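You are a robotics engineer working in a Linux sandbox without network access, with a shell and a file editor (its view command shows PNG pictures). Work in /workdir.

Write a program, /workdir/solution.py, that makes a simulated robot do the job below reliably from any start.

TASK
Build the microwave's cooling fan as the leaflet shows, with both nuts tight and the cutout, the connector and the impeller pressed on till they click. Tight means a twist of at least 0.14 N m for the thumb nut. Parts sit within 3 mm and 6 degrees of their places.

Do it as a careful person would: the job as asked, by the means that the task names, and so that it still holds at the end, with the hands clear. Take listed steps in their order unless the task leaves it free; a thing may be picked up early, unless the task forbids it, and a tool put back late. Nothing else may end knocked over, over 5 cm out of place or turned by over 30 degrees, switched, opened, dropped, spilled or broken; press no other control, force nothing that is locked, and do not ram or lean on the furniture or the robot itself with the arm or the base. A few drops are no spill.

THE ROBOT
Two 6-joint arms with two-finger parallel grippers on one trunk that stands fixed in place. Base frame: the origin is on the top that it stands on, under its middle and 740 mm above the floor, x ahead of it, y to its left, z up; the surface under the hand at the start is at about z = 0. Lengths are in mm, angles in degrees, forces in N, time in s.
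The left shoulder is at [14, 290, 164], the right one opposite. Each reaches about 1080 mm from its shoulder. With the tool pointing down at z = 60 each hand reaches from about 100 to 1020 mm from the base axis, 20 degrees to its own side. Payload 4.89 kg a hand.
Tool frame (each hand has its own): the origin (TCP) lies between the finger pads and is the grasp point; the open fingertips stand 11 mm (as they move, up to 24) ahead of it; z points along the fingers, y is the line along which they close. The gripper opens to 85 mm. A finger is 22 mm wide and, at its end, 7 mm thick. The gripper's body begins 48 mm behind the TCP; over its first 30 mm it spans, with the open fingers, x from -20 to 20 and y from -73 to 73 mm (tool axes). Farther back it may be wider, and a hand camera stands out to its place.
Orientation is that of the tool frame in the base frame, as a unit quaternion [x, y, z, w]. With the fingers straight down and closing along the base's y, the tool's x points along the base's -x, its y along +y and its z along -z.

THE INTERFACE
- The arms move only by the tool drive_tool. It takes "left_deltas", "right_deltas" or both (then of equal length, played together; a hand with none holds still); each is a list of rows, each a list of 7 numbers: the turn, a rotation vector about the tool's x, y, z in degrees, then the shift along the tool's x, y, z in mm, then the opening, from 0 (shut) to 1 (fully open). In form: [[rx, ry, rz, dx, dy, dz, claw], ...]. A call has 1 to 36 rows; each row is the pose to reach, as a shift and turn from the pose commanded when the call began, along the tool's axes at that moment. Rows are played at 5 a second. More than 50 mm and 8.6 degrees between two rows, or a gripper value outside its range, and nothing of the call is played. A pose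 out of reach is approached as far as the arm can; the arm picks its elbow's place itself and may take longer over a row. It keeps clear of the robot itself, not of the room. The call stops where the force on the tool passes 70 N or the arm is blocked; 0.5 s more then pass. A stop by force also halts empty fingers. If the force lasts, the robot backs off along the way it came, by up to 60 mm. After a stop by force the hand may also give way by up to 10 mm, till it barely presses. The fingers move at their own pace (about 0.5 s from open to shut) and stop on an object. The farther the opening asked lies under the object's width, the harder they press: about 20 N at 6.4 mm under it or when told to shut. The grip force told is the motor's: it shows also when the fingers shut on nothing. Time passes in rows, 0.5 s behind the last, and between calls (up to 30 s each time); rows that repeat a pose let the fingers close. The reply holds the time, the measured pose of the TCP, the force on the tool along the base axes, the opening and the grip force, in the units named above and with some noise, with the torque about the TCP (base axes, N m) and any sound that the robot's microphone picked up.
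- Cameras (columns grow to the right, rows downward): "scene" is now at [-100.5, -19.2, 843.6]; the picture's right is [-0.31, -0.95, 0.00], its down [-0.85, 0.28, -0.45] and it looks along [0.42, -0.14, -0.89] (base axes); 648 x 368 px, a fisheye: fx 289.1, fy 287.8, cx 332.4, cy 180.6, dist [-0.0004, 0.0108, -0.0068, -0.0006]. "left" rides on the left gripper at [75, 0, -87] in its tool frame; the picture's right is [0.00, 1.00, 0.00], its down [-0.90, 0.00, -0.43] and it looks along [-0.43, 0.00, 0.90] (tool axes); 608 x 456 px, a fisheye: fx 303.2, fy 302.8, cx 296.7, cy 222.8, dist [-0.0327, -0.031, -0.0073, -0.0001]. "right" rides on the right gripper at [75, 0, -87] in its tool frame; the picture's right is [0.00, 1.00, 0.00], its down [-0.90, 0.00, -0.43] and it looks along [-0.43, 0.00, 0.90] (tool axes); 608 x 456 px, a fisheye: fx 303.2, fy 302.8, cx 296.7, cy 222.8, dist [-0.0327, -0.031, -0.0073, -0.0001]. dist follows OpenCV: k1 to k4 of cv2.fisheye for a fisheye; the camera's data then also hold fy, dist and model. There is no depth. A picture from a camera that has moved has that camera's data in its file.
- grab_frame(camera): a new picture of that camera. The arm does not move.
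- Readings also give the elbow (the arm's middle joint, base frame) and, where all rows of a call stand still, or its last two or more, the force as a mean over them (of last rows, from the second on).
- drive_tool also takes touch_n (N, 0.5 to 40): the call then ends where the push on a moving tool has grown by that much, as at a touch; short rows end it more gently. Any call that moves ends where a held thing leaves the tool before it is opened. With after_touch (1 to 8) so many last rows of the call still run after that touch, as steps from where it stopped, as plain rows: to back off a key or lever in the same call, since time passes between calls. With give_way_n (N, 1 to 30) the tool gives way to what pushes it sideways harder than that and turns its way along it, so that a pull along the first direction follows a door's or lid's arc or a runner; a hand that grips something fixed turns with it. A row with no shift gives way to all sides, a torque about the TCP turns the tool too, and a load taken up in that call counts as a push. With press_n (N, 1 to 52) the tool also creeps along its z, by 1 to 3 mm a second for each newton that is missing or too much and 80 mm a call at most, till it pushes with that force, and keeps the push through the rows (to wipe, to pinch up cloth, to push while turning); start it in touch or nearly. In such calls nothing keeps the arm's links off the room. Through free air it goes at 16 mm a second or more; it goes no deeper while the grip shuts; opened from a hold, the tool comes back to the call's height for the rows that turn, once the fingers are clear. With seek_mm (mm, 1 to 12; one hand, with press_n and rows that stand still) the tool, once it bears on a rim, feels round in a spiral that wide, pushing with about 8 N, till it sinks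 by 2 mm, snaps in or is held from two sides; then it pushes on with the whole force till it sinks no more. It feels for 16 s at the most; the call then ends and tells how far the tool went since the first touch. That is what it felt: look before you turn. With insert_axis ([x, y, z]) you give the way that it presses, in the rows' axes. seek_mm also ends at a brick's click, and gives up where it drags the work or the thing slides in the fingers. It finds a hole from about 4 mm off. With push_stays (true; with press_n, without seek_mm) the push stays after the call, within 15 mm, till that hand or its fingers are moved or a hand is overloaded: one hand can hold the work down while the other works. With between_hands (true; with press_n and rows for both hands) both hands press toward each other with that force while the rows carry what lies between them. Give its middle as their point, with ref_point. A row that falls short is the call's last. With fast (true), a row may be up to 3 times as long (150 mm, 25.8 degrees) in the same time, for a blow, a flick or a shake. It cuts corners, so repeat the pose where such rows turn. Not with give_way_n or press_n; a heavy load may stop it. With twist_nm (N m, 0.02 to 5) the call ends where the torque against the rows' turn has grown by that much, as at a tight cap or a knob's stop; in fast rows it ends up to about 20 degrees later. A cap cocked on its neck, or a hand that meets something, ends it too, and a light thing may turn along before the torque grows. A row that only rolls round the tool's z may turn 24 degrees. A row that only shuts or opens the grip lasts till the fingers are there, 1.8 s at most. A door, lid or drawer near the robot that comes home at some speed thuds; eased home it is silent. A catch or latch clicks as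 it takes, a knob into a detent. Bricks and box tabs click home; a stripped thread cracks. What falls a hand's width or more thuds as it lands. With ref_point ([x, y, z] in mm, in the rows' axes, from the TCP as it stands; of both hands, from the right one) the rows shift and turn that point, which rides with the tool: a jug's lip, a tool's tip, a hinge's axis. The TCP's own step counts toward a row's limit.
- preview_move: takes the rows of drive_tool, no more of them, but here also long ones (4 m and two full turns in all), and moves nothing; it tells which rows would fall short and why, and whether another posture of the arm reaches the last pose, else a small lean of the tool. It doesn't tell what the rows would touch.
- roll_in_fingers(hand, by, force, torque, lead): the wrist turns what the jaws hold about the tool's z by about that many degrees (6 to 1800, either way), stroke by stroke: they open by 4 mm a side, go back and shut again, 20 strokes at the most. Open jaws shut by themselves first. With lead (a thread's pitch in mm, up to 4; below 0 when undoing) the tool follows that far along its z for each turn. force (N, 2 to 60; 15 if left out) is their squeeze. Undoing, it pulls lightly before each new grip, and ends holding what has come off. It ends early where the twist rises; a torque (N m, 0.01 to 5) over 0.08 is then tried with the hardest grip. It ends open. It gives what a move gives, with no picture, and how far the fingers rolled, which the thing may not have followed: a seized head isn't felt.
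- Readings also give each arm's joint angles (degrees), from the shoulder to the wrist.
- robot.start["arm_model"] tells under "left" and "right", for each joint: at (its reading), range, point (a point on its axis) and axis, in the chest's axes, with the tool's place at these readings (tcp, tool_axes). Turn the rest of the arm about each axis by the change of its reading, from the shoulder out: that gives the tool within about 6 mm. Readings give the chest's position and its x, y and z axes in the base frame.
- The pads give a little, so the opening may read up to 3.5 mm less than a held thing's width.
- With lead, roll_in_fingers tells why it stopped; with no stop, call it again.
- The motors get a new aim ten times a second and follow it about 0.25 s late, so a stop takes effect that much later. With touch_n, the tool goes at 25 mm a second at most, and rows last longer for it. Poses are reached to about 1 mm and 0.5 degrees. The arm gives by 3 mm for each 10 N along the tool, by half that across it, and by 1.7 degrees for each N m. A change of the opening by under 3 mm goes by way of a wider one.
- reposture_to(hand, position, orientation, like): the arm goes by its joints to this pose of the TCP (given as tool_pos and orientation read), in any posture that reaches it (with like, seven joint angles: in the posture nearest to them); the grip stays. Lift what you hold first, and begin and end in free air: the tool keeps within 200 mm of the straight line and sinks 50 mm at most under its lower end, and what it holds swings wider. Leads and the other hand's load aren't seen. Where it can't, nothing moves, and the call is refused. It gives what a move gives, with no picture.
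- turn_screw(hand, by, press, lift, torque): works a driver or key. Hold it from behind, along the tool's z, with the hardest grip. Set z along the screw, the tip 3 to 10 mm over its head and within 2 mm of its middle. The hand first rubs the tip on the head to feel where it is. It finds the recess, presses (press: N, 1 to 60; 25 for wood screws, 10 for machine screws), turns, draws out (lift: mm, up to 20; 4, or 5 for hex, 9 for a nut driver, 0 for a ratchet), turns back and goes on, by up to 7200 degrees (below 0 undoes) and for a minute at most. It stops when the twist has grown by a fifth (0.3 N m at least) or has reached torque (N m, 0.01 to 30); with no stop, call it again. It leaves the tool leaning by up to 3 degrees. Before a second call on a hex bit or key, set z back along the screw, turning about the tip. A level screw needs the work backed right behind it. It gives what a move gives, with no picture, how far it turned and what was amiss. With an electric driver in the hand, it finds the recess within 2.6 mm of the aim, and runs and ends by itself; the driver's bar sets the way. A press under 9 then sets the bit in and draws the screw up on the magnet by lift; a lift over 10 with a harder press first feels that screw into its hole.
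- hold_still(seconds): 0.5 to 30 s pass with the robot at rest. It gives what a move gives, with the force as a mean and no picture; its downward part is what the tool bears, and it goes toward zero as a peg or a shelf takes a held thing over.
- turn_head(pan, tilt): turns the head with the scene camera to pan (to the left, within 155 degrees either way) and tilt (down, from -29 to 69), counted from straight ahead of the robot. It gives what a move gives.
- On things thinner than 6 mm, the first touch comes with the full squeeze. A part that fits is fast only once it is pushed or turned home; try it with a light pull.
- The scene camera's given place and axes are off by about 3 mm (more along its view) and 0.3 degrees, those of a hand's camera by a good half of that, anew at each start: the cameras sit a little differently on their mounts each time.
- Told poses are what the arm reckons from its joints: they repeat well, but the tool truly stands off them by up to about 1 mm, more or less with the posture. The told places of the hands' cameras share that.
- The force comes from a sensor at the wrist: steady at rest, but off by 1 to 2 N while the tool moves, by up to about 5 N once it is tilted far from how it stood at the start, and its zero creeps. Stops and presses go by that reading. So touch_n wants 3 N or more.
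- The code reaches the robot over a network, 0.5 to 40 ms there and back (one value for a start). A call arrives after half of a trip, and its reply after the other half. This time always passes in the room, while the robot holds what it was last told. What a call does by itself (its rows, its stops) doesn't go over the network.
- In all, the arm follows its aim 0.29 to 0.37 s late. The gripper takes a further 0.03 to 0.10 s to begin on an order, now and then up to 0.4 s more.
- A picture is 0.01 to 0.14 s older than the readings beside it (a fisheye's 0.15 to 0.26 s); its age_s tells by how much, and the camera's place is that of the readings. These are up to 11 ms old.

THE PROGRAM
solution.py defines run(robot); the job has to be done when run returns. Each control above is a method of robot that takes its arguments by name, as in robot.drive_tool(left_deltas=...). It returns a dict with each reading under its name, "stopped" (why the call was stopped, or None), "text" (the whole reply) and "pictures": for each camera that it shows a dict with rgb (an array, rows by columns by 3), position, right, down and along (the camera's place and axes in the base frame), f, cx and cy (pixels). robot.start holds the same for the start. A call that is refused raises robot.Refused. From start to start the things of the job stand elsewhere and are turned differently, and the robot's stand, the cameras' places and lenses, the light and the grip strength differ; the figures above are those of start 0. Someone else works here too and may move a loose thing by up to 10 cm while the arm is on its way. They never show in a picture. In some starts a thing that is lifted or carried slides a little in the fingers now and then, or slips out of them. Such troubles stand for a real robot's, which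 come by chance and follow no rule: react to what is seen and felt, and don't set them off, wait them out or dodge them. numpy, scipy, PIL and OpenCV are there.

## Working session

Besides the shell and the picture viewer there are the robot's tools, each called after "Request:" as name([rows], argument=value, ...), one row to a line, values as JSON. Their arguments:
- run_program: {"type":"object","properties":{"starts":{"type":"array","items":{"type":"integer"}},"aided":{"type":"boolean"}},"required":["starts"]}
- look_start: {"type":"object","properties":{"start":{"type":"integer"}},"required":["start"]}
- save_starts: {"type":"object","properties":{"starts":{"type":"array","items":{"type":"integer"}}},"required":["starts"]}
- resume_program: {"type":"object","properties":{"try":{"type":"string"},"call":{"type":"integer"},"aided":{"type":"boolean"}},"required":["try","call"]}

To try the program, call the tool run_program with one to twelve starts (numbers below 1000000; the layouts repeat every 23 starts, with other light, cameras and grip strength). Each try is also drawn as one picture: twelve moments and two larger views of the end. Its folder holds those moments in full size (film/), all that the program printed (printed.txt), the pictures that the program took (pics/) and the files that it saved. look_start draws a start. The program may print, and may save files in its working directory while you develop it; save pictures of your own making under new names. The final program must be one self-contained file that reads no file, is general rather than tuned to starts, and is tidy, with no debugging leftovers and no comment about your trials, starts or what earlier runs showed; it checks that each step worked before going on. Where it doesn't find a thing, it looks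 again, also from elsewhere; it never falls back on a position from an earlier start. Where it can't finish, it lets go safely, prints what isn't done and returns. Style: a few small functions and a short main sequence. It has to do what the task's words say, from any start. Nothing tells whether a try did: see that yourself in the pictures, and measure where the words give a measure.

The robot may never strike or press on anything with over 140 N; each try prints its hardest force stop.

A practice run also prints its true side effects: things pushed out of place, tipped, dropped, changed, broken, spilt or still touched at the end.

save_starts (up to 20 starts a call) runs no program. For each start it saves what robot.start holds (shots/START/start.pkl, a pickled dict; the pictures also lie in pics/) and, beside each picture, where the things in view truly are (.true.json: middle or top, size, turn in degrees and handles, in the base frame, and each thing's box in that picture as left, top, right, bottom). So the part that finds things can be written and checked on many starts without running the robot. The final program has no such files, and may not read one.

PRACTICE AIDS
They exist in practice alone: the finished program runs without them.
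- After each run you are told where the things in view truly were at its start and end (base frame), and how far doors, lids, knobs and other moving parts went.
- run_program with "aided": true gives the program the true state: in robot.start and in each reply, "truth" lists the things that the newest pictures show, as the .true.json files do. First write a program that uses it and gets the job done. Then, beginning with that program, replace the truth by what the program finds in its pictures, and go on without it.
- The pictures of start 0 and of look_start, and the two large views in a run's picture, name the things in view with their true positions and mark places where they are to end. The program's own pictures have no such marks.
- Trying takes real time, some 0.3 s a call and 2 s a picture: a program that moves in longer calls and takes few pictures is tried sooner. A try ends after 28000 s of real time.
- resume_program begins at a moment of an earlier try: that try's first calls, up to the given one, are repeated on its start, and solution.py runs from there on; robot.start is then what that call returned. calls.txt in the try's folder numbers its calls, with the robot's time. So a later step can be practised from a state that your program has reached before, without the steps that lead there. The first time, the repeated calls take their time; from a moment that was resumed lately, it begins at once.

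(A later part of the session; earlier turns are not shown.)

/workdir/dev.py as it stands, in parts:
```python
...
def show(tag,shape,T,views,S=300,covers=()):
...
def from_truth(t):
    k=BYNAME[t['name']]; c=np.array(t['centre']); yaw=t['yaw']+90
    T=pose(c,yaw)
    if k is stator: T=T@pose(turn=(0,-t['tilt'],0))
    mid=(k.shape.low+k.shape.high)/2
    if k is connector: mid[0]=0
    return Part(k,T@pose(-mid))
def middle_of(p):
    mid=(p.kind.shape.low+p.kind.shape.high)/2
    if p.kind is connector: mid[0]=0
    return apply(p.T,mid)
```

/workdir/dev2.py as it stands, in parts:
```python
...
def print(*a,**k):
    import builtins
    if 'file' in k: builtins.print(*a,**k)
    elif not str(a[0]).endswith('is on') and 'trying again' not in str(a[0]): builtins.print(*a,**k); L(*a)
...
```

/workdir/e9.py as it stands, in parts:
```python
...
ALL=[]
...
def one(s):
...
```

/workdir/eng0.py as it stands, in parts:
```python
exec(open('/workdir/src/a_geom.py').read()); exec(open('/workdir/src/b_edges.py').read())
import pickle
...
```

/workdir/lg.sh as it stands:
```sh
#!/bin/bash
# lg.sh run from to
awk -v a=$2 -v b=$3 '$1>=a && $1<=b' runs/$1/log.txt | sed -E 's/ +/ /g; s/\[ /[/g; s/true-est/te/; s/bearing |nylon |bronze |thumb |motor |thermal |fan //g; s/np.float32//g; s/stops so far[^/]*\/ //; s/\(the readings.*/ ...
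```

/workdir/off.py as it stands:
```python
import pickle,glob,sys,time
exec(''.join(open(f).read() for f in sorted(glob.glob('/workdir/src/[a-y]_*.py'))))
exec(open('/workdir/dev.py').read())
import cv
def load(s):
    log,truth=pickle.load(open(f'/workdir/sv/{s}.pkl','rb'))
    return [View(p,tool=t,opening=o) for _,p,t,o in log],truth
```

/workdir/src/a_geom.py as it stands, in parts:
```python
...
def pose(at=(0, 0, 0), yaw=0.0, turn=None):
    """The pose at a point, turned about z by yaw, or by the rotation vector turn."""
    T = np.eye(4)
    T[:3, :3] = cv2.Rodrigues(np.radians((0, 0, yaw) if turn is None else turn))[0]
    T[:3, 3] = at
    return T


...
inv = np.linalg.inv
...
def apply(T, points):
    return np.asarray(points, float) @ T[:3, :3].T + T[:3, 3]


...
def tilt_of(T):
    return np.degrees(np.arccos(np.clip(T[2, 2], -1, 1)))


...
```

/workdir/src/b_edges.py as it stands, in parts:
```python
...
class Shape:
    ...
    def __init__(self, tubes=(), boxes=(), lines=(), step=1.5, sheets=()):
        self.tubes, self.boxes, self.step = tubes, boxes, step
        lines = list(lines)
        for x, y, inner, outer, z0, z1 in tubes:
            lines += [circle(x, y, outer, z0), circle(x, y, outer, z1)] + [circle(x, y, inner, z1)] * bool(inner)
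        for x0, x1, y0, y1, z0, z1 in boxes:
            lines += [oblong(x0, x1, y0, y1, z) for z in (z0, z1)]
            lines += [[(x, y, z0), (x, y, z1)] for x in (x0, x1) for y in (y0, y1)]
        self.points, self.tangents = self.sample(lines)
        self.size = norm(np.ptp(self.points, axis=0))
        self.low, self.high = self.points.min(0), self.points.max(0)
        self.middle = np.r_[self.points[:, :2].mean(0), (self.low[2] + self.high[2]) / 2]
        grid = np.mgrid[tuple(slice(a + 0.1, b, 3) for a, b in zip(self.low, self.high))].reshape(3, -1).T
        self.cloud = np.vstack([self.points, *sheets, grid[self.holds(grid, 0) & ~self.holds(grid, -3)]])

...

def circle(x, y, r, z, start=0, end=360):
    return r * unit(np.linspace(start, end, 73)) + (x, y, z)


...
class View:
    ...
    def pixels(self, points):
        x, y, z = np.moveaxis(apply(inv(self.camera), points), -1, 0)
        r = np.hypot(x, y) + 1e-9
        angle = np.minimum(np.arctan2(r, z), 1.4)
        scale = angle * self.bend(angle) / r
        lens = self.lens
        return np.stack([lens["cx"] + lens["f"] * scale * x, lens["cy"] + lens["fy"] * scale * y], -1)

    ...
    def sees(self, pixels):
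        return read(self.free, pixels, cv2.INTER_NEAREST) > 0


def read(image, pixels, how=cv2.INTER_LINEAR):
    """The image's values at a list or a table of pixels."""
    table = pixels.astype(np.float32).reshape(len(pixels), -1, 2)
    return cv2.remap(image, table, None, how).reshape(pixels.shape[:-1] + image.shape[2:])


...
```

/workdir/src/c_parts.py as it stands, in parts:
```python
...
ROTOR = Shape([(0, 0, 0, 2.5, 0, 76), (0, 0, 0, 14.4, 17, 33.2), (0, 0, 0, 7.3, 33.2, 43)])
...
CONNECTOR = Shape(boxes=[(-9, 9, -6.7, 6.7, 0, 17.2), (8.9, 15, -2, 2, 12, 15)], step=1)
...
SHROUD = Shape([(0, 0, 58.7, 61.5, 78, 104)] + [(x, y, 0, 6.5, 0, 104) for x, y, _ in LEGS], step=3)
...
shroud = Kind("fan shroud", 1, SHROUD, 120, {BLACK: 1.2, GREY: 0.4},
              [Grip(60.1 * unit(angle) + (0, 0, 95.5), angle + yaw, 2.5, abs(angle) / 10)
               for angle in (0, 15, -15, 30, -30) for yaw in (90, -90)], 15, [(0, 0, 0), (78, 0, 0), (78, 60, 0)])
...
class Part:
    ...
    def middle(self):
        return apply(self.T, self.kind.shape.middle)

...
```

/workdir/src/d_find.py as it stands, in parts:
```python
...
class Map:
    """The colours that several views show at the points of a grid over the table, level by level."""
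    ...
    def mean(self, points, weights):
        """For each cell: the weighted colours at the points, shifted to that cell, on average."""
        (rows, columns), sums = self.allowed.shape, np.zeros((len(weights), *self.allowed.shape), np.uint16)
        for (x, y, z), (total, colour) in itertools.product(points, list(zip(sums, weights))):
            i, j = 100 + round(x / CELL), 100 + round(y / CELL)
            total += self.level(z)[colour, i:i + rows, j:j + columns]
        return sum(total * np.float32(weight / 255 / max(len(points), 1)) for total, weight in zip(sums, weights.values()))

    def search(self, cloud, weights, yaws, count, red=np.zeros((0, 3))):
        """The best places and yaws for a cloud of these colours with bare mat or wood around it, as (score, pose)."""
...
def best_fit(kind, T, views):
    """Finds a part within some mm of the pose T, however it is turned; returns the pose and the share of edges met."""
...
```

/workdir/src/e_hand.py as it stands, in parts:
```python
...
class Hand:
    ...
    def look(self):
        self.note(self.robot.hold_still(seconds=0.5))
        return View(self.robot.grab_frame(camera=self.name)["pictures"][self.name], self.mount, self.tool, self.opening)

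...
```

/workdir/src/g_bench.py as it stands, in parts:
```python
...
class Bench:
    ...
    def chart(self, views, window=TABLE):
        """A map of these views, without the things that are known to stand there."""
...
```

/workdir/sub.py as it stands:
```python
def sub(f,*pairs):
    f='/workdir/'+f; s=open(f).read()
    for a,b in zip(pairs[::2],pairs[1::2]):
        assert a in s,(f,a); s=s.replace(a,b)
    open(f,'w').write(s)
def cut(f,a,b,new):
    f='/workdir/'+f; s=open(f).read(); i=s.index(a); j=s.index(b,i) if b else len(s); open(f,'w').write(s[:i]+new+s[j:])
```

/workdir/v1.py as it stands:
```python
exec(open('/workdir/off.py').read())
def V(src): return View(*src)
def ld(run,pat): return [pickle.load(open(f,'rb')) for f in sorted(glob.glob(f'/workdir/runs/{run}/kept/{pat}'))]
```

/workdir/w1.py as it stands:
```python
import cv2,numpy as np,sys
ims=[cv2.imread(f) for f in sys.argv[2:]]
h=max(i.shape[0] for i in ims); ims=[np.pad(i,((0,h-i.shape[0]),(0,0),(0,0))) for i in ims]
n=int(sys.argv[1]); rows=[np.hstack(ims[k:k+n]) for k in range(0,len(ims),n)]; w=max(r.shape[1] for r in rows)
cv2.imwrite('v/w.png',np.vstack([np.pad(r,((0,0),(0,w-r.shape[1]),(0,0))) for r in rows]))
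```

```bash
cd /workdir; ./lg.sh 028_start21 172 260 260 | grep -v PV | head -24; ./lg.sh 028_start21 492 523 200; cat > t.py <<'E'
exec(open('v1.py').read())
R='028_start35'
os.chdir('/tmp'); os.system('rm -rf /tmp/fits')
s,n,T,_=ld(R,'0176_seen*')[0]; show('seen',ROTOR,T,[V(x) for x in s],300)
s,n,T,*_=ld(R,'0215_put*')[0]; show('put',ROTOR,T,[V(s)],300)
s,n,T,*_=ld('028_start21','0523_put*')[0]; show('put',CONNECTOR,T,[V(s)],300)
os.chdir('/workdir')
E
OMP_NUM_THREADS=1 python3 t.py; python3 w1.py 3 /tmp/fits/*.png
```

```text
 172 298 confirm True 0.70 [0.5 -0. ] te [1. -0.6 0.2] tilt 0 dyaw 0
 172 298 ===== the rotor
 173 298 plan 0s rotor 13.2 left w 14.6 27.6 [262.9 344.2 61.8] y-6 t15.0 | [294.8 -16.5 83.8] y90 t15.0
 180 308 seen [260.4 344.3 0. ] y0 t0.0 d [0.4 -0.2 -0. ] sh 0.73 0.55 te [0.6 -1.3 -0. ] tilt 0
 183 313 shut 14.7 [264. 344.1 61.9] y-6 t15.2
 186 320 TROUBLE a rotor has slipped from the fingers
 198 341 near [296. -20. 89.] [] TRUTH []
 201 351 > heard: thud, thud
 231 391 stock 105s impeller(395,-267,-0,t11|1.50) shroud(364,-433,-1,t0|1.36) bridge(201,458,0,t0|1.51) rotor(401,504,15,t87|1.38) bush(274,413,0,t0|1.63) nut(208,165,-0,t0|1.62) spacer(120,172,0,t0|1.57) spacer(408,43,0,t0|1.55) nut(89,-113,0,t0|1.54) connec
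 233 425 plan 0s rotor 30.0 left w 5 18 [428.3 520.4 30. ] y31 t42.5 | [283. -16.2 93. ] y-15 t45.0
 240 434 seen [369.4 483.6 14.1] y31 t88.6 d [1.2 -0.3 -0.5] sh 0.65 0.66 te [-0.8 -1.4 -0.1] tilt 90
 243 440 shut 4.8 [429.7 520.9 27.8] y32 t43.6
 247 447 sight d [0.8 0.4 -0.1] [0.1 0.2 0. ] sh 0.63 base [-0.9 0.3] te [1.7 -0.8 -1.2] tilt 2
 250 450 lower [0.5 -0.1 13.5]
 251 451 press 7 [-0.6 0.1 -4.3] [0.8, -0.2, -1.0] None
 252 460 > the left went: [-1.4, -2.5, -0.3] / stopped in row 3 (left hand): sank
 252 460 press 7 [-1.5 -2.5 -7.8] [1.2, 0.8, 0.2] None
 256 463 confirm True 0.48 [-0.2 -0.3] te [-0.8 -1.6 -0. ] tilt 0
 256 463 ===== the upper left spacer
 257 463 plan 1s spacer 8.4 left w 12 25 [408.3 42.9 27.3] y-107 t0.0 | [294.8 10.6 83.3] y-90 t0.0
 492 898 confirm True 0.87 [-0.1 -0.1] te [0.2 -0.6 -0.5] tilt 0
 492 898 ===== the connector
 494 904 plan 0s connector 5.2 right w 13 26 [384. -169.8 31.3] y40 t0.0 | [335.8 -30.9 95.3] y-0 t0.0
 501 915 seen [384.7 -169.7 0. ] y42 t0.0 d [0.7 0. 0. ] sh 0.69 0.67 te [-0.7 -1.3 0.4] tilt 0 dyaw 0
 504 919 shut 12.9 [384.4 -169.4 31.8] y42 t0.1
 508 924 sight d [0. 1. 0.] [-0.1 -0.6 1.2] sh 0.63 base [0.1 -0.2] te [-0.8 -0.6 0.8] tilt 0 dyaw 1
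 511 927 lower [0.3 -0.7 2.7]
 512 928 > heard: snap
 512 928 press 7 [-0.2 -0.1 -3.2] [-1.5, -3.6, 4.4] snap
 523 942 confirm False 0.41 [-0.3 0.2] te [-1.4 -1.8 0.4] tilt 0 dyaw 1
 523 942 TROUBLE a connector is not on its seat
```

View /workdir/v/w.png

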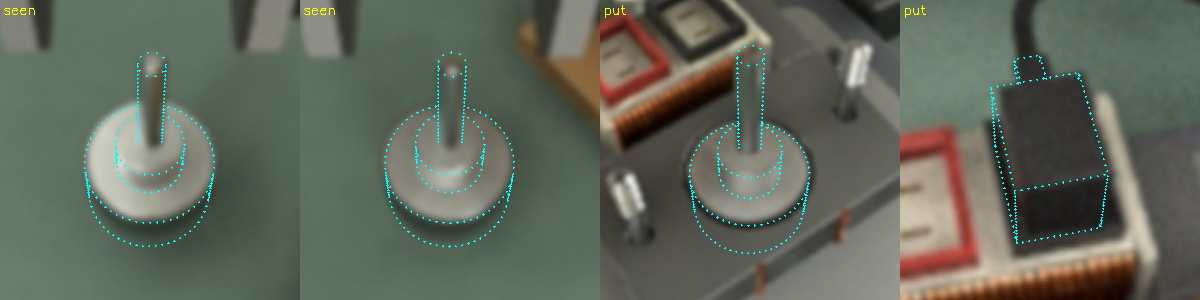

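```bash
cd /workdir; cat > pic.py <<'E'
import sys,glob,os,cv2,numpy as np
# pic.py run from to [cols] [scale]: the pictures grabbed between these calls
R='runs/'+sys.argv[1]; a,b=int(sys.argv[2]),int(sys.argv[3]); n=int(sys.argv[4]) if len(sys.argv)>4 else 3; k=float(sys.argv[5]) if len(sys.argv)>5 else .66
calls=[int(l.split()[0]) for l in open(R+'/calls.txt') if 'grab_frame' in l]
pics=sorted([f for f in glob.glob(R+'/pics/*.png') if not os.path.basename(f).startswith('000')],key=lambda f:int(os.path.basename(f).split('_')[0]))
ims=[]
for c,f in zip(calls[-len(pics):],pics):
    if a<=c<=b: im=cv2.resize(cv2.imread(f)[::-1,::-1],None,fx=k,fy=k,interpolation=cv2.INTER_AREA); cv2.putText(im,str(c),(3,14),0,.5,(0,255,255)); ims.append(im)
while len(ims)%n and len(ims)>n: ims.append(0*ims[0])
cv2.imwrite('v/w.png',np.vstack([np.hstack(ims[i:i+n]) for i in range(0,len(ims),n)]))
E
python3 pic.py 028_start21 186 207 3; sed -n 183,203p runs/028_start21/calls.txt | tr '\n' ';'
```

```text
183 313.1 s drive_tool;184 314.1 s drive_tool;185 318.2 s drive_tool;186 319.6 s drive_tool;187 320.4 s drive_tool;188 325.8 s drive_tool;189 326.6 s drive_tool;190 332.5 s drive_tool;191 333.5 s hold_still;192 333.5 s grab_frame;193 336.3 s drive_tool;194 337.3 s hold_still;195 337.3 s grab_frame;196 340.3 s drive_tool;197 341.3 s hold_still;198 341.3 s grab_frame;199 346.9 s drive_tool;200 348.4 s drive_tool;201 351.4 s drive_tool;202 352.4 s hold_still;203 352.4 s grab_frame;
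```

View /workdir/v/w.png

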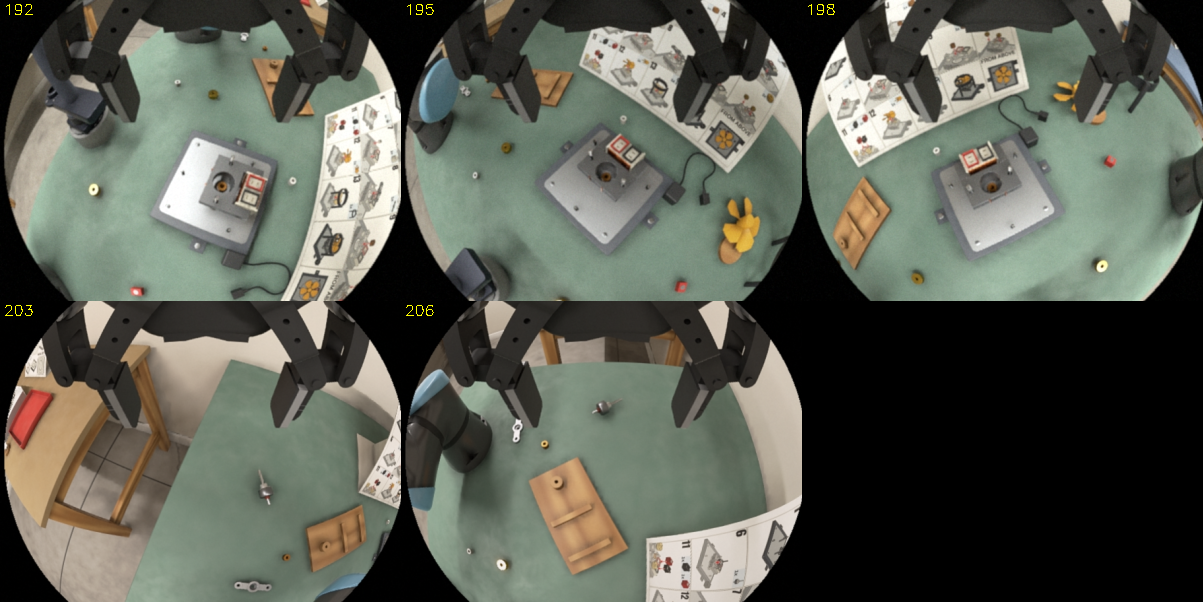

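```bash
cd /workdir
cat > t.py <<'E'
import re,glob,collections,numpy as np
S=collections.defaultdict(list); gone=[]; C=collections.defaultdict(list)
for f in glob.glob('runs/02[478]*/log.txt'):
    kind=None; step=None
    for l in open(f):
        m=re.search(r'plan \d+s (?:\w+ )?(\w+) [\d.]+ (left|right)',l)
        if m: kind=m.group(1)
        m=re.search(r' seen .* sh ([\d.]+) ([\d.]+) true-est \[\s*(\S+)\s+(\S+)',l)
        if m:
            d=np.hypot(float(m.group(3)),float(m.group(4)))
            (gone if d>8 else S[kind]).append(float(m.group(2)))
        m=re.search(r'confirm \w+ ([\d.]+)',l)
        if m: C[kind].append(float(m.group(1)))
for k in S: print(k,len(S[k]),np.sort(S[k])[:5],np.median(S[k]),'| put',np.sort(C[k])[:4],np.median(C[k]))
print(np.sort(gone))
E
python3 t.py; cat e9.py | head -30; grep -m1 stock runs/028_start35/log.txt | cut -c1-700
```

```text
bridge 77 [0.61 0.64 0.65 0.65 0.66] 0.74 | put [0.48 0.49 0.52 0.52] 0.6
bush 62 [0.54 0.56 0.63 0.64 0.65] 0.815 | put [0.54 0.54 0.55 0.55] 0.67
spacer 115 [0.74 0.75 0.75 0.76 0.76] 0.89 | put [0.48 0.49 0.5  0.5 ] 0.66
stator 45 [0.62 0.64 0.65 0.65 0.65] 0.73 | put [0.57 0.6  0.6  0.61] 0.68
rotor 37 [0.36 0.44 0.46 0.51 0.52] 0.66 | put [0.42 0.48 0.49 0.49] 0.615
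nut 76 [0.43 0.46 0.47 0.5  0.5 ] 0.785 | put [0.5  0.51 0.51 0.52] 0.84
connector 31 [0.3  0.32 0.35 0.38 0.44] 0.66 | put [0.41 0.48 0.48 0.5 ] 0.54
cutout 28 [0.66 0.68 0.72 0.75 0.76] 0.83 | put [0.61 0.63 0.64 0.66] 0.735
impeller 35 [0.67 0.67 0.69 0.72 0.72] 0.78 | put [0.68 0.72 0.73 0.75] 0.77
shroud 12 [0.66 0.66 0.72 0.73 0.75] 0.775 | put [0.51 0.57 0.58 0.62] 0.655
[0.01 0.02 0.03 0.03 0.08 0.09 0.1  0.67 0.71 0.71 0.74 0.74 0.77 0.79
 0.81 0.81 0.82 0.82 0.82 0.83]
exec(open('/workdir/v1.py').read())
cv2.setNumThreads(1)
ALL=[]
_c=candidates
def candidates(*a):
    r=_c(*a); ALL.extend(r); return r
def one(s):
    srcs,ms,B,Lf,tr=pickle.load(open(f'ds/{s}.pkl','rb')); t0=time.time(); ALL.clear()
    b=Bench.__new__(Bench); b.base,b.leaflet,b.loose,b.built=B,Lf,[],[]; b.fixed=[apply(B,FIXTURE.cloud),apply(Lf,LEAFLET.cloud)]
    b.hands=[type('H',(),{'mount':m}) for m in ms]; b.take_stock([[V(x) for x in l] for l in srcs])
    tr=[t for t in tr if t['name'] in BYNAME]; used=set(); o=''; lo=9
    for t in tr:
        c=[p for p in b.loose if p.kind.name==t['name'] and norm(middle_of(p)[:2]-t['centre'][:2])<(16 if p.kind is shroud else 12)]
        if not c: o+=f" MISS {t['name']}{t['centre']}"+''.join(f"[{p.kind.name} {p.score:.2f}]" for p in ALL if norm(middle_of(p)[:2]-t['centre'][:2])<12); continue
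        p=c[0]; used.add(id(p)); dy=abs(wrap(yaw_of(p.T)-t['yaw']-90,p.kind.period)) if p.kind.period and t['tilt']<45 and p.kind is not impeller else 0
        e=(p.score,norm(middle_of(p)-t['centre']),dy,tilt_of(p.T),t['tilt']); lo=min(lo,p.score)
        if e[1]>(15 if p.kind is shroud else 5) or dy>6 or abs(e[3]-e[4])>3 or p.score<1.15: o+=f" off {t['name']}{np.array(e)}"
    o+=''.join(f" FALSE {p.kind.name}{p.T[:2,3]}{p.score:.2f}" for p in b.loose if id(p) not in used)
    fr=sorted([p for p in ALL if all(norm(middle_of(p)[:2]-t['centre'][:2])>16 for t in tr if t['name']==p.kind.name)],key=lambda p:-p.score)[:2]
    import resource
    print(s,len(tr),o,'| low %.2f rej'%lo,[(p.kind.name.split()[-1],p.middle[:2].round().tolist(),round(float(p.score),2)) for p in fr],'%.0fs'%(time.time()-t0),resource.getrusage(0).ru_maxrss//1000,'MB',flush=True)
    return b,tr
if __name__=='__main__' and sys.argv[1:]:
    for s in sys.argv[1:]: one(s)
  57   104 stock 53s impeller(373,-514,-0,t0|1.52) stator(341,231,3,t9|1.44) bridge(76,-165,0,t0|1.46) bridge(137,45,0,t0|1.45) rotor(287,84,-0,t0|1.45) spacer(21,-89,0,t0|1.57) spacer(431,-159,0,t0|1.56) spacer(411,-243,0,t0|1.55) bush(236,-101,-0,t0|1.52) spacer(190,-332,-0,t0|1.50) bush(182,156,-0,t0|1.49) nut(154,-225,-0,t0|1.48) cutout(191,-426,-0,t0|1.46) nut(409,-285,-0,t0|1.44) connector(21,-639,0,t0|1.35) MISSING ['fan shroud']
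```

```bash
cd /workdir; cat prep.py; python3 prep.py 028_start35 028_start20 028_start21 028_start16 028_start17 028_start18 028_start19 028_start48 028_start54 028_start56 >/dev/null; ls ds | tr '\n' ' '; python3 pic.py 028_start35 17 32 3
```

```text
# builds ds/<start>.pkl = (survey srcs, mounts, base, truth)
exec(open('/workdir/v1.py').read()); os.makedirs('ds',exist_ok=True)
for run in sys.argv[1:]:
    sv=ld(run,'*survey.pkl'); cal=ld(run,'*cal.pkl')
    if not sv or len(cal)<2: continue
    srcs,seen=sv[0]; ms=[]; o=run
    vs=[V(s) for s in sum(srcs,[])]; B0,q=find_fixture(vs); Lf=find_leaflet(vs); o+=f' {B0[:3,3]} {q:.2f} leaf {Lf[:2,3]}'
    for c,_ in (cal[-1],cal[0]):
        T,m,q=fit_mount(B0,[V((s[0],np.eye(4),s[2],s[3])) for s in c]); ms.append(m); o+=f' | {T[:2,3]} {m[:3,3].round(1)} {q:.2f}'
    tr={(t['name'],tuple(t['centre'])):t for l in seen for t in l if 'centre' in t}
    pickle.dump((srcs,ms,T,Lf,list(tr.values())),open('ds/'+run.split('start')[1]+'.pkl','wb')); print(o,flush=True)
0.pkl 1.pkl 10.pkl 11.pkl 110.pkl 16.pkl 17.pkl 18.pkl 19.pkl 2.pkl 20.pkl 21.pkl 3.pkl 35.pkl 4.pkl 48.pkl 5.pkl 54.pkl 56.pkl 6.pkl 7.pkl 8.pkl 9.pkl b0.pkl b1.pkl b10.pkl b11.pkl b2.pkl b3.pkl b4.pkl b5.pkl b6.pkl b7.pkl b8.pkl b9.pkl slide.pkl 
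```

View /workdir/v/w.png

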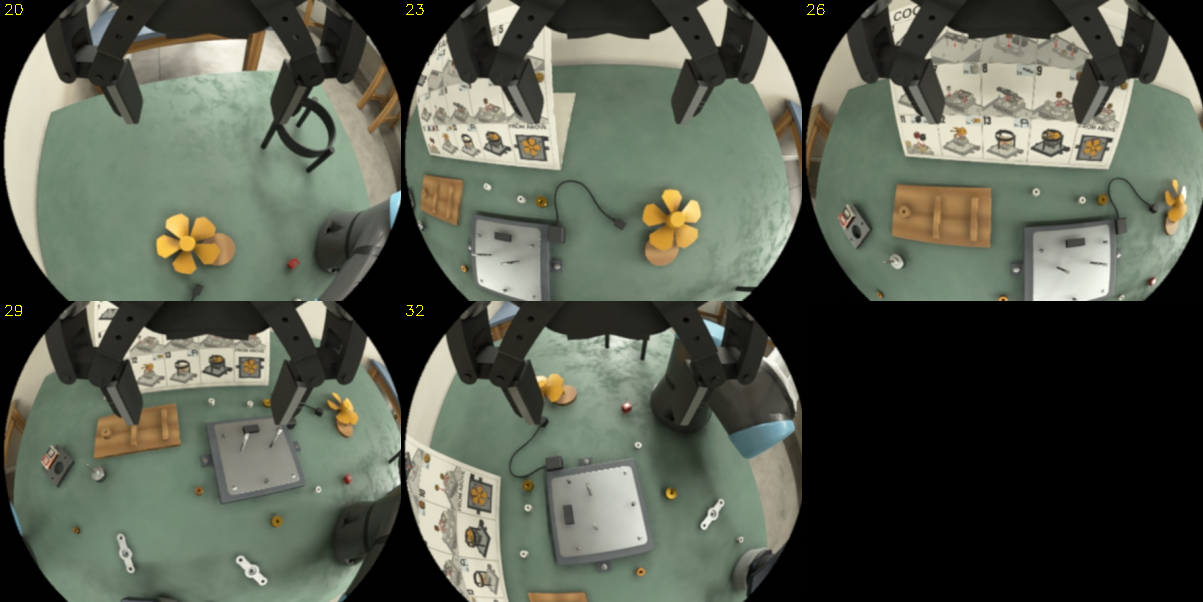

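```bash
cd /workdir; cat > t.py <<'E'
exec(open('e9.py').read().split("if __name__")[0])
b,tr=one('35')
for p in ALL:
    if p.kind is shroud: print(p.middle.round(),round(tilt_of(p.T)),round(p.score,2))
srcs,ms,B,Lf,tr=pickle.load(open(f'ds/35.pkl','rb'))
vs=[V(x) for x in srcs[1]]
t=[t for t in tr if t['name']=='fan shroud'][0]; print(t)
T=pose((130,-670,0),t['yaw']+90)
print([v.sees(v.pixels(T[None,:3,3]))[0] for v in vs], best_fit(shroud,T,vs))
ch=b.chart(vs) if 0 else Map(vs)
print([(round(float(s),2),T[:2,3]) for s,T in ch.search(SHROUD.cloud,shroud.colours,np.arange(0,120,6),4)])
E
OMP_NUM_THREADS=1 python3 t.py
```

```text
35 16  MISS fan shroud[130.0, -670.0, 52.0] MISS motor connector[373.0, -424.0, 9.0][motor connector 1.25] FALSE motor connector[  20.47 -637.07]1.35 | low 1.44 rej [('connector', [21.0, -639.0], 1.35), ('connector', [37.0, -629.0], 1.27)] 33s 272 MB
[ 62. 325.  83.] 80 0.53
[  41. -268.   85.] 86 0.44
[ 44. 335.  84.] 77 0.51
[  61. -325.   84.] 76 0.49
[  38. -315.   55.] 80 0.49
[  37. -257.   83.] 77 0.41
[ 58. 337.  83.] 79 0.49
[  38. -319.   57.] 82 0.45
[  42. -328.   57.] 79 0.44
[ 41. 341.  55.] 79 0.48
[  31. -263.   80.] 82 0.42
[ 45. 262.  83.] 79 0.44
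[ 64. 322.  83.] 77 0.47
[  44. -342.   55.] 79 0.43
[ 48. 316.  55.] 79 0.47
[  59. -696.   55.] 78 0.58
[  64. -334.   54.] 76 0.43
[ 49. 318.  53.] 79 0.42
[ 121. -670.   50.] 2 0.97
{'name': 'fan shroud', 'centre': [130.0, -670.0, 52.0], 'size': [129.0, 134.0, 104.0], 'yaw': 80.0, 'tilt': 0, 'foot_top_z': [0.0, 104.0]}
[np.True_, np.False_, np.False_, np.False_, np.False_] (array([[  -0.99,   -0.16,    0.03,  118.2 ],
       [   0.16,   -0.99,    0.01, -670.9 ],
       [   0.02,    0.02,    1.  ,   -2.17],
       [   0.  ,    0.  ,    0.  ,    1.  ]]), np.float32(0.7648235))
[(0.32, array([  45. , -382.5])), (0.31, array([  55., -370.])), (0.31, array([  60., -355.])), (0.3, array([  30., -385.]))]
```

```bash
cd /workdir; cat > t.py <<'E'
exec(open('v1.py').read())
os.chdir('/tmp'); os.system('rm -rf /tmp/fits')
def crop(v,P,S=240,half=34):
    c=v.pixels(np.array([P],float))[0]; k=S/2/half; M=np.array([[k,0,-(c[0]-half)*k],[0,k,-(c[1]-half)*k]])
    return cv2.warpAffine(v.image.clip(0,255).astype(np.uint8),M,(S,S),flags=cv2.INTER_CUBIC)[::-1,::-1,::-1]
ims=[]
for R in ('028_start16','028_start56'):
  for nm in ('thermal cutout','motor connector','bronze bush','thumb nut','nylon spacer'):
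    s,n,T,_=[x for x in ld(R,'*_seen*') if x[1]==nm][0]; ims.append(crop(V(s[1]),apply(T,(0,0,8))))
s,n,T,_=[x for x in ld('027_start11','*_seen*') if x[1]=='bearing bridge'][2]
os.chdir('/workdir')
for x in ld('027_start11','*_seen*'):
    if x[1]=='bearing bridge':
        s,n,T,_=x; ims.append(crop(V(s[1]),apply(T,(0,0,4)),half=90)); print(T[:2,3])
ims=(ims+[0*ims[0]]*5)[:15]
cv2.imwrite('v/w.png',np.vstack([np.hstack(ims[k:k+5]) for k in (0,5,10)]))
E
OMP_NUM_THREADS=1 python3 t.py
```

```text
[133.16  23.82]
[133.54  25.91]
[ 41.71 211.08]
[163.87  38.18]
```

View /workdir/v/w.png

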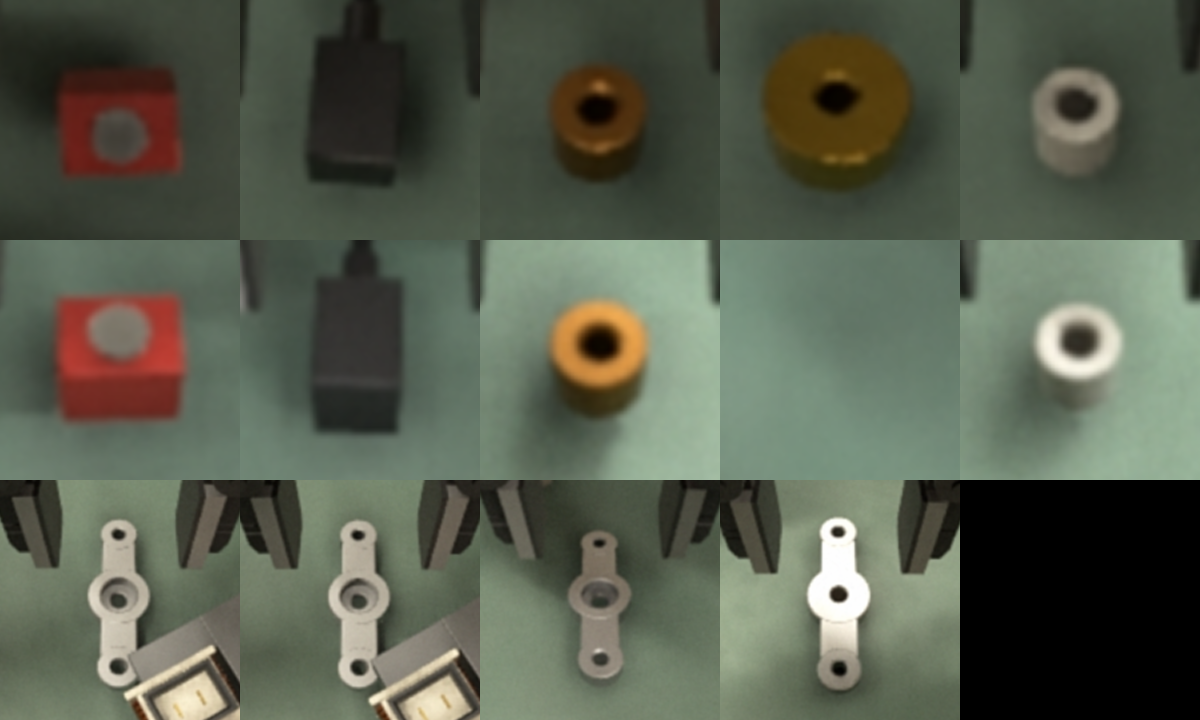

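```bash
cd /workdir; cp -r src src_028; cat > t.py <<'E'
from sub import *
# --- shapes
sub('src/b_edges.py','''def circle(x, y, r, z''','''class Turned(Shape):
    """A shape at the pose T."""

    def __init__(self, shape, T):
        self.shape, self.T, self.size = shape, T, shape.size
        self.points, self.cloud, self.middle = (apply(T, points) for points in (shape.points, shape.cloud, shape.middle))

    def holds(self, points):
        return self.shape.holds(apply(inv(self.T), points))

    def edges(self, eye):
        points, tangents = self.shape.edges(apply(inv(self.T), eye))
        return apply(self.T, points), tangents @ self.T[:3, :3].T


def circle(x, y, r, z''',
'''            lines += [circle(x, y, outer, z0), circle(x, y, outer, z1)] + [circle(x, y, inner, z1)] * bool(inner)
''','''            lines += [circle(x, y, r, z) for r in (outer, inner) if r for z in (z0, z1)]
''',
'''        self.low, self.high = self.points.min(0), self.points.max(0)
        self.middle = np.r_[self.points[:, :2].mean(0), (self.low[2] + self.high[2]) / 2]
        grid = np.mgrid[tuple(slice(a + 0.1, b, 3) for a, b in zip(self.low, self.high))].reshape(3, -1).T
''','''        low, high = self.points.min(0), self.points.max(0)
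        self.middle = np.r_[self.points[:, :2].mean(0), (low[2] + high[2]) / 2]
        grid = np.mgrid[tuple(slice(a + 0.1, b, 3) for a, b in zip(low, high))].reshape(3, -1).T
''')
sub('dev.py',"mid=(k.shape.low+k.shape.high)/2","mid=(k.shape.points.min(0)+k.shape.points.max(0))/2",
"""    mid=(p.kind.shape.low+p.kind.shape.high)/2
""","""    mid=(p.kind.shape.points.min(0)+p.kind.shape.points.max(0))/2
""")
E
cat e14.py; sed -n 1,12p src/c_parts.py
```

```text
exec(open('/workdir/v1.py').read())
def data(name):
    D=[]
    for run in sorted(glob.glob('runs/024_*')):
        for src,n,b,base,built,truth in ld(run[5:],'*held*'):
            if n==name: D.append(('h',[V(src)],src[2]@b,inv(b)@pose((0,0,fingertip(src[3])-4))))
        for srcs,n,T0,truth in ld(run[5:],'*seen*'):
            if n==name and len(D)<30:
                vs=[V(s) for s in srcs]; T,s=best_fit(BYNAME[n],T0,vs)
                if s>.5: D.append(('s',vs,T,None))
    return D
def tune(name,make,p):
    D=data(name); per=bool(BYNAME[name].period)
    def f(p):
        S=make(*p); r={'h':[],'s':[]}
        for t,vs,T,pv in D: r[t].append(fit(S,T,vs,(1.5,1,.1,.5,1,2*per),pivot=pv)[1] if t=='h' else fit(S,T,vs,(3,3,0,0,0,5*per),(4,3,2,1.5))[1])
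        return np.mean(r['h'])+np.mean(r['s']),np.mean(r['h']),np.mean(r['s'])
    best=f(p); print(name,len(D),np.round(best,2),p)
    for step in (.6,.3):
        for k in range(len(p)):
            for s in (step,-step):
                while True:
                    q=list(p); q[k]=round(q[k]+s,2); r=f(q)
                    if r[0]>best[0]+.003: best,p=r,q
                    else: break
    print('  ->',np.round(best,2),p,flush=True)
if sys.argv[1]=='a':
  tune('thumb nut',lambda ri,r,z0,z1:Shape([(0,0,ri,r,z0,z1),(0,0,0,5,0,z0)],step=1),[2.6,10,7,15])
  tune('thermal cutout',lambda a,b,h:Shape(boxes=[(-a,a,-b,b,0,h)],step=1),[9,6.5,17])
  tune('motor connector',lambda a,b,h,x,z0,z1:Shape(boxes=[(-a,a,-b,b,0,h),(a-.1,x,-2,2,z0,z1)],step=1),[9,6.5,17,16.2,12,16])
else:
  tune('bronze bush',lambda ri,r,h:Shape([(0,0,ri,r,0,h)],step=1),[2.6,7,12])
  tune('nylon spacer',lambda ri,r,h:Shape([(0,0,ri,r,0,h)],step=1),[2.7,6,12])
# ---------------------------------------------------------------- the fan's parts, each with its origin under its axis

PLATE_OUTLINE = np.vstack([circle(x, y, 8.2, 20, a, a + 90) for x, y, a in
                           ((57.8, 61.8, 0), (-69.8, 61.8, 90), (-69.8, -61.8, 180), (57.8, -61.8, 270))] + [[(66, 61.8, 20)]])
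BASE = Shape(boxes=[(-86.8, 74.8, -84.6, 84.6, 0, 17.5), (34.4, 48.1, -15.8, 15.8, 20, 31)], lines=[PLATE_OUTLINE], step=3)
BRIDGE = Shape([(0, 0, 7.3, 12.5, 0, 8), (0, 30, 2.8, 8, 4, 8), (0, -30, 2.8, 8, 4, 8)],
               [(-7, 7, 10, 26.5, 4, 8), (-7, 7, -26.5, -10, 4, 8)])
BUSH = Shape([(0, 0, 2.6, 7, 0, 11.6)], step=1)
SPACER = Shape([(0, 0, 2.7, 6, 0, 11.6)], step=1)
STATOR = Shape(boxes=[(-22, 50, -38, 38, 0, 16), (25.3, 56.3, 22.4, 25, -8.5, 23.7), (25.3, 56.3, -25, -22.4, -8.5, 23.7),
                      (27, 54, -22.6, 22.6, -6, 23.7), (29.7, 52.5, 2.5, 20.5, 23.7, 28), (29.7, 52.5, -20.5, -2.5, 23.7, 28)],
               lines=[circle(0, 0, 15.7, 16), circle(0, 30, 2.85, 16), circle(0, -30, 2.85, 16),
```

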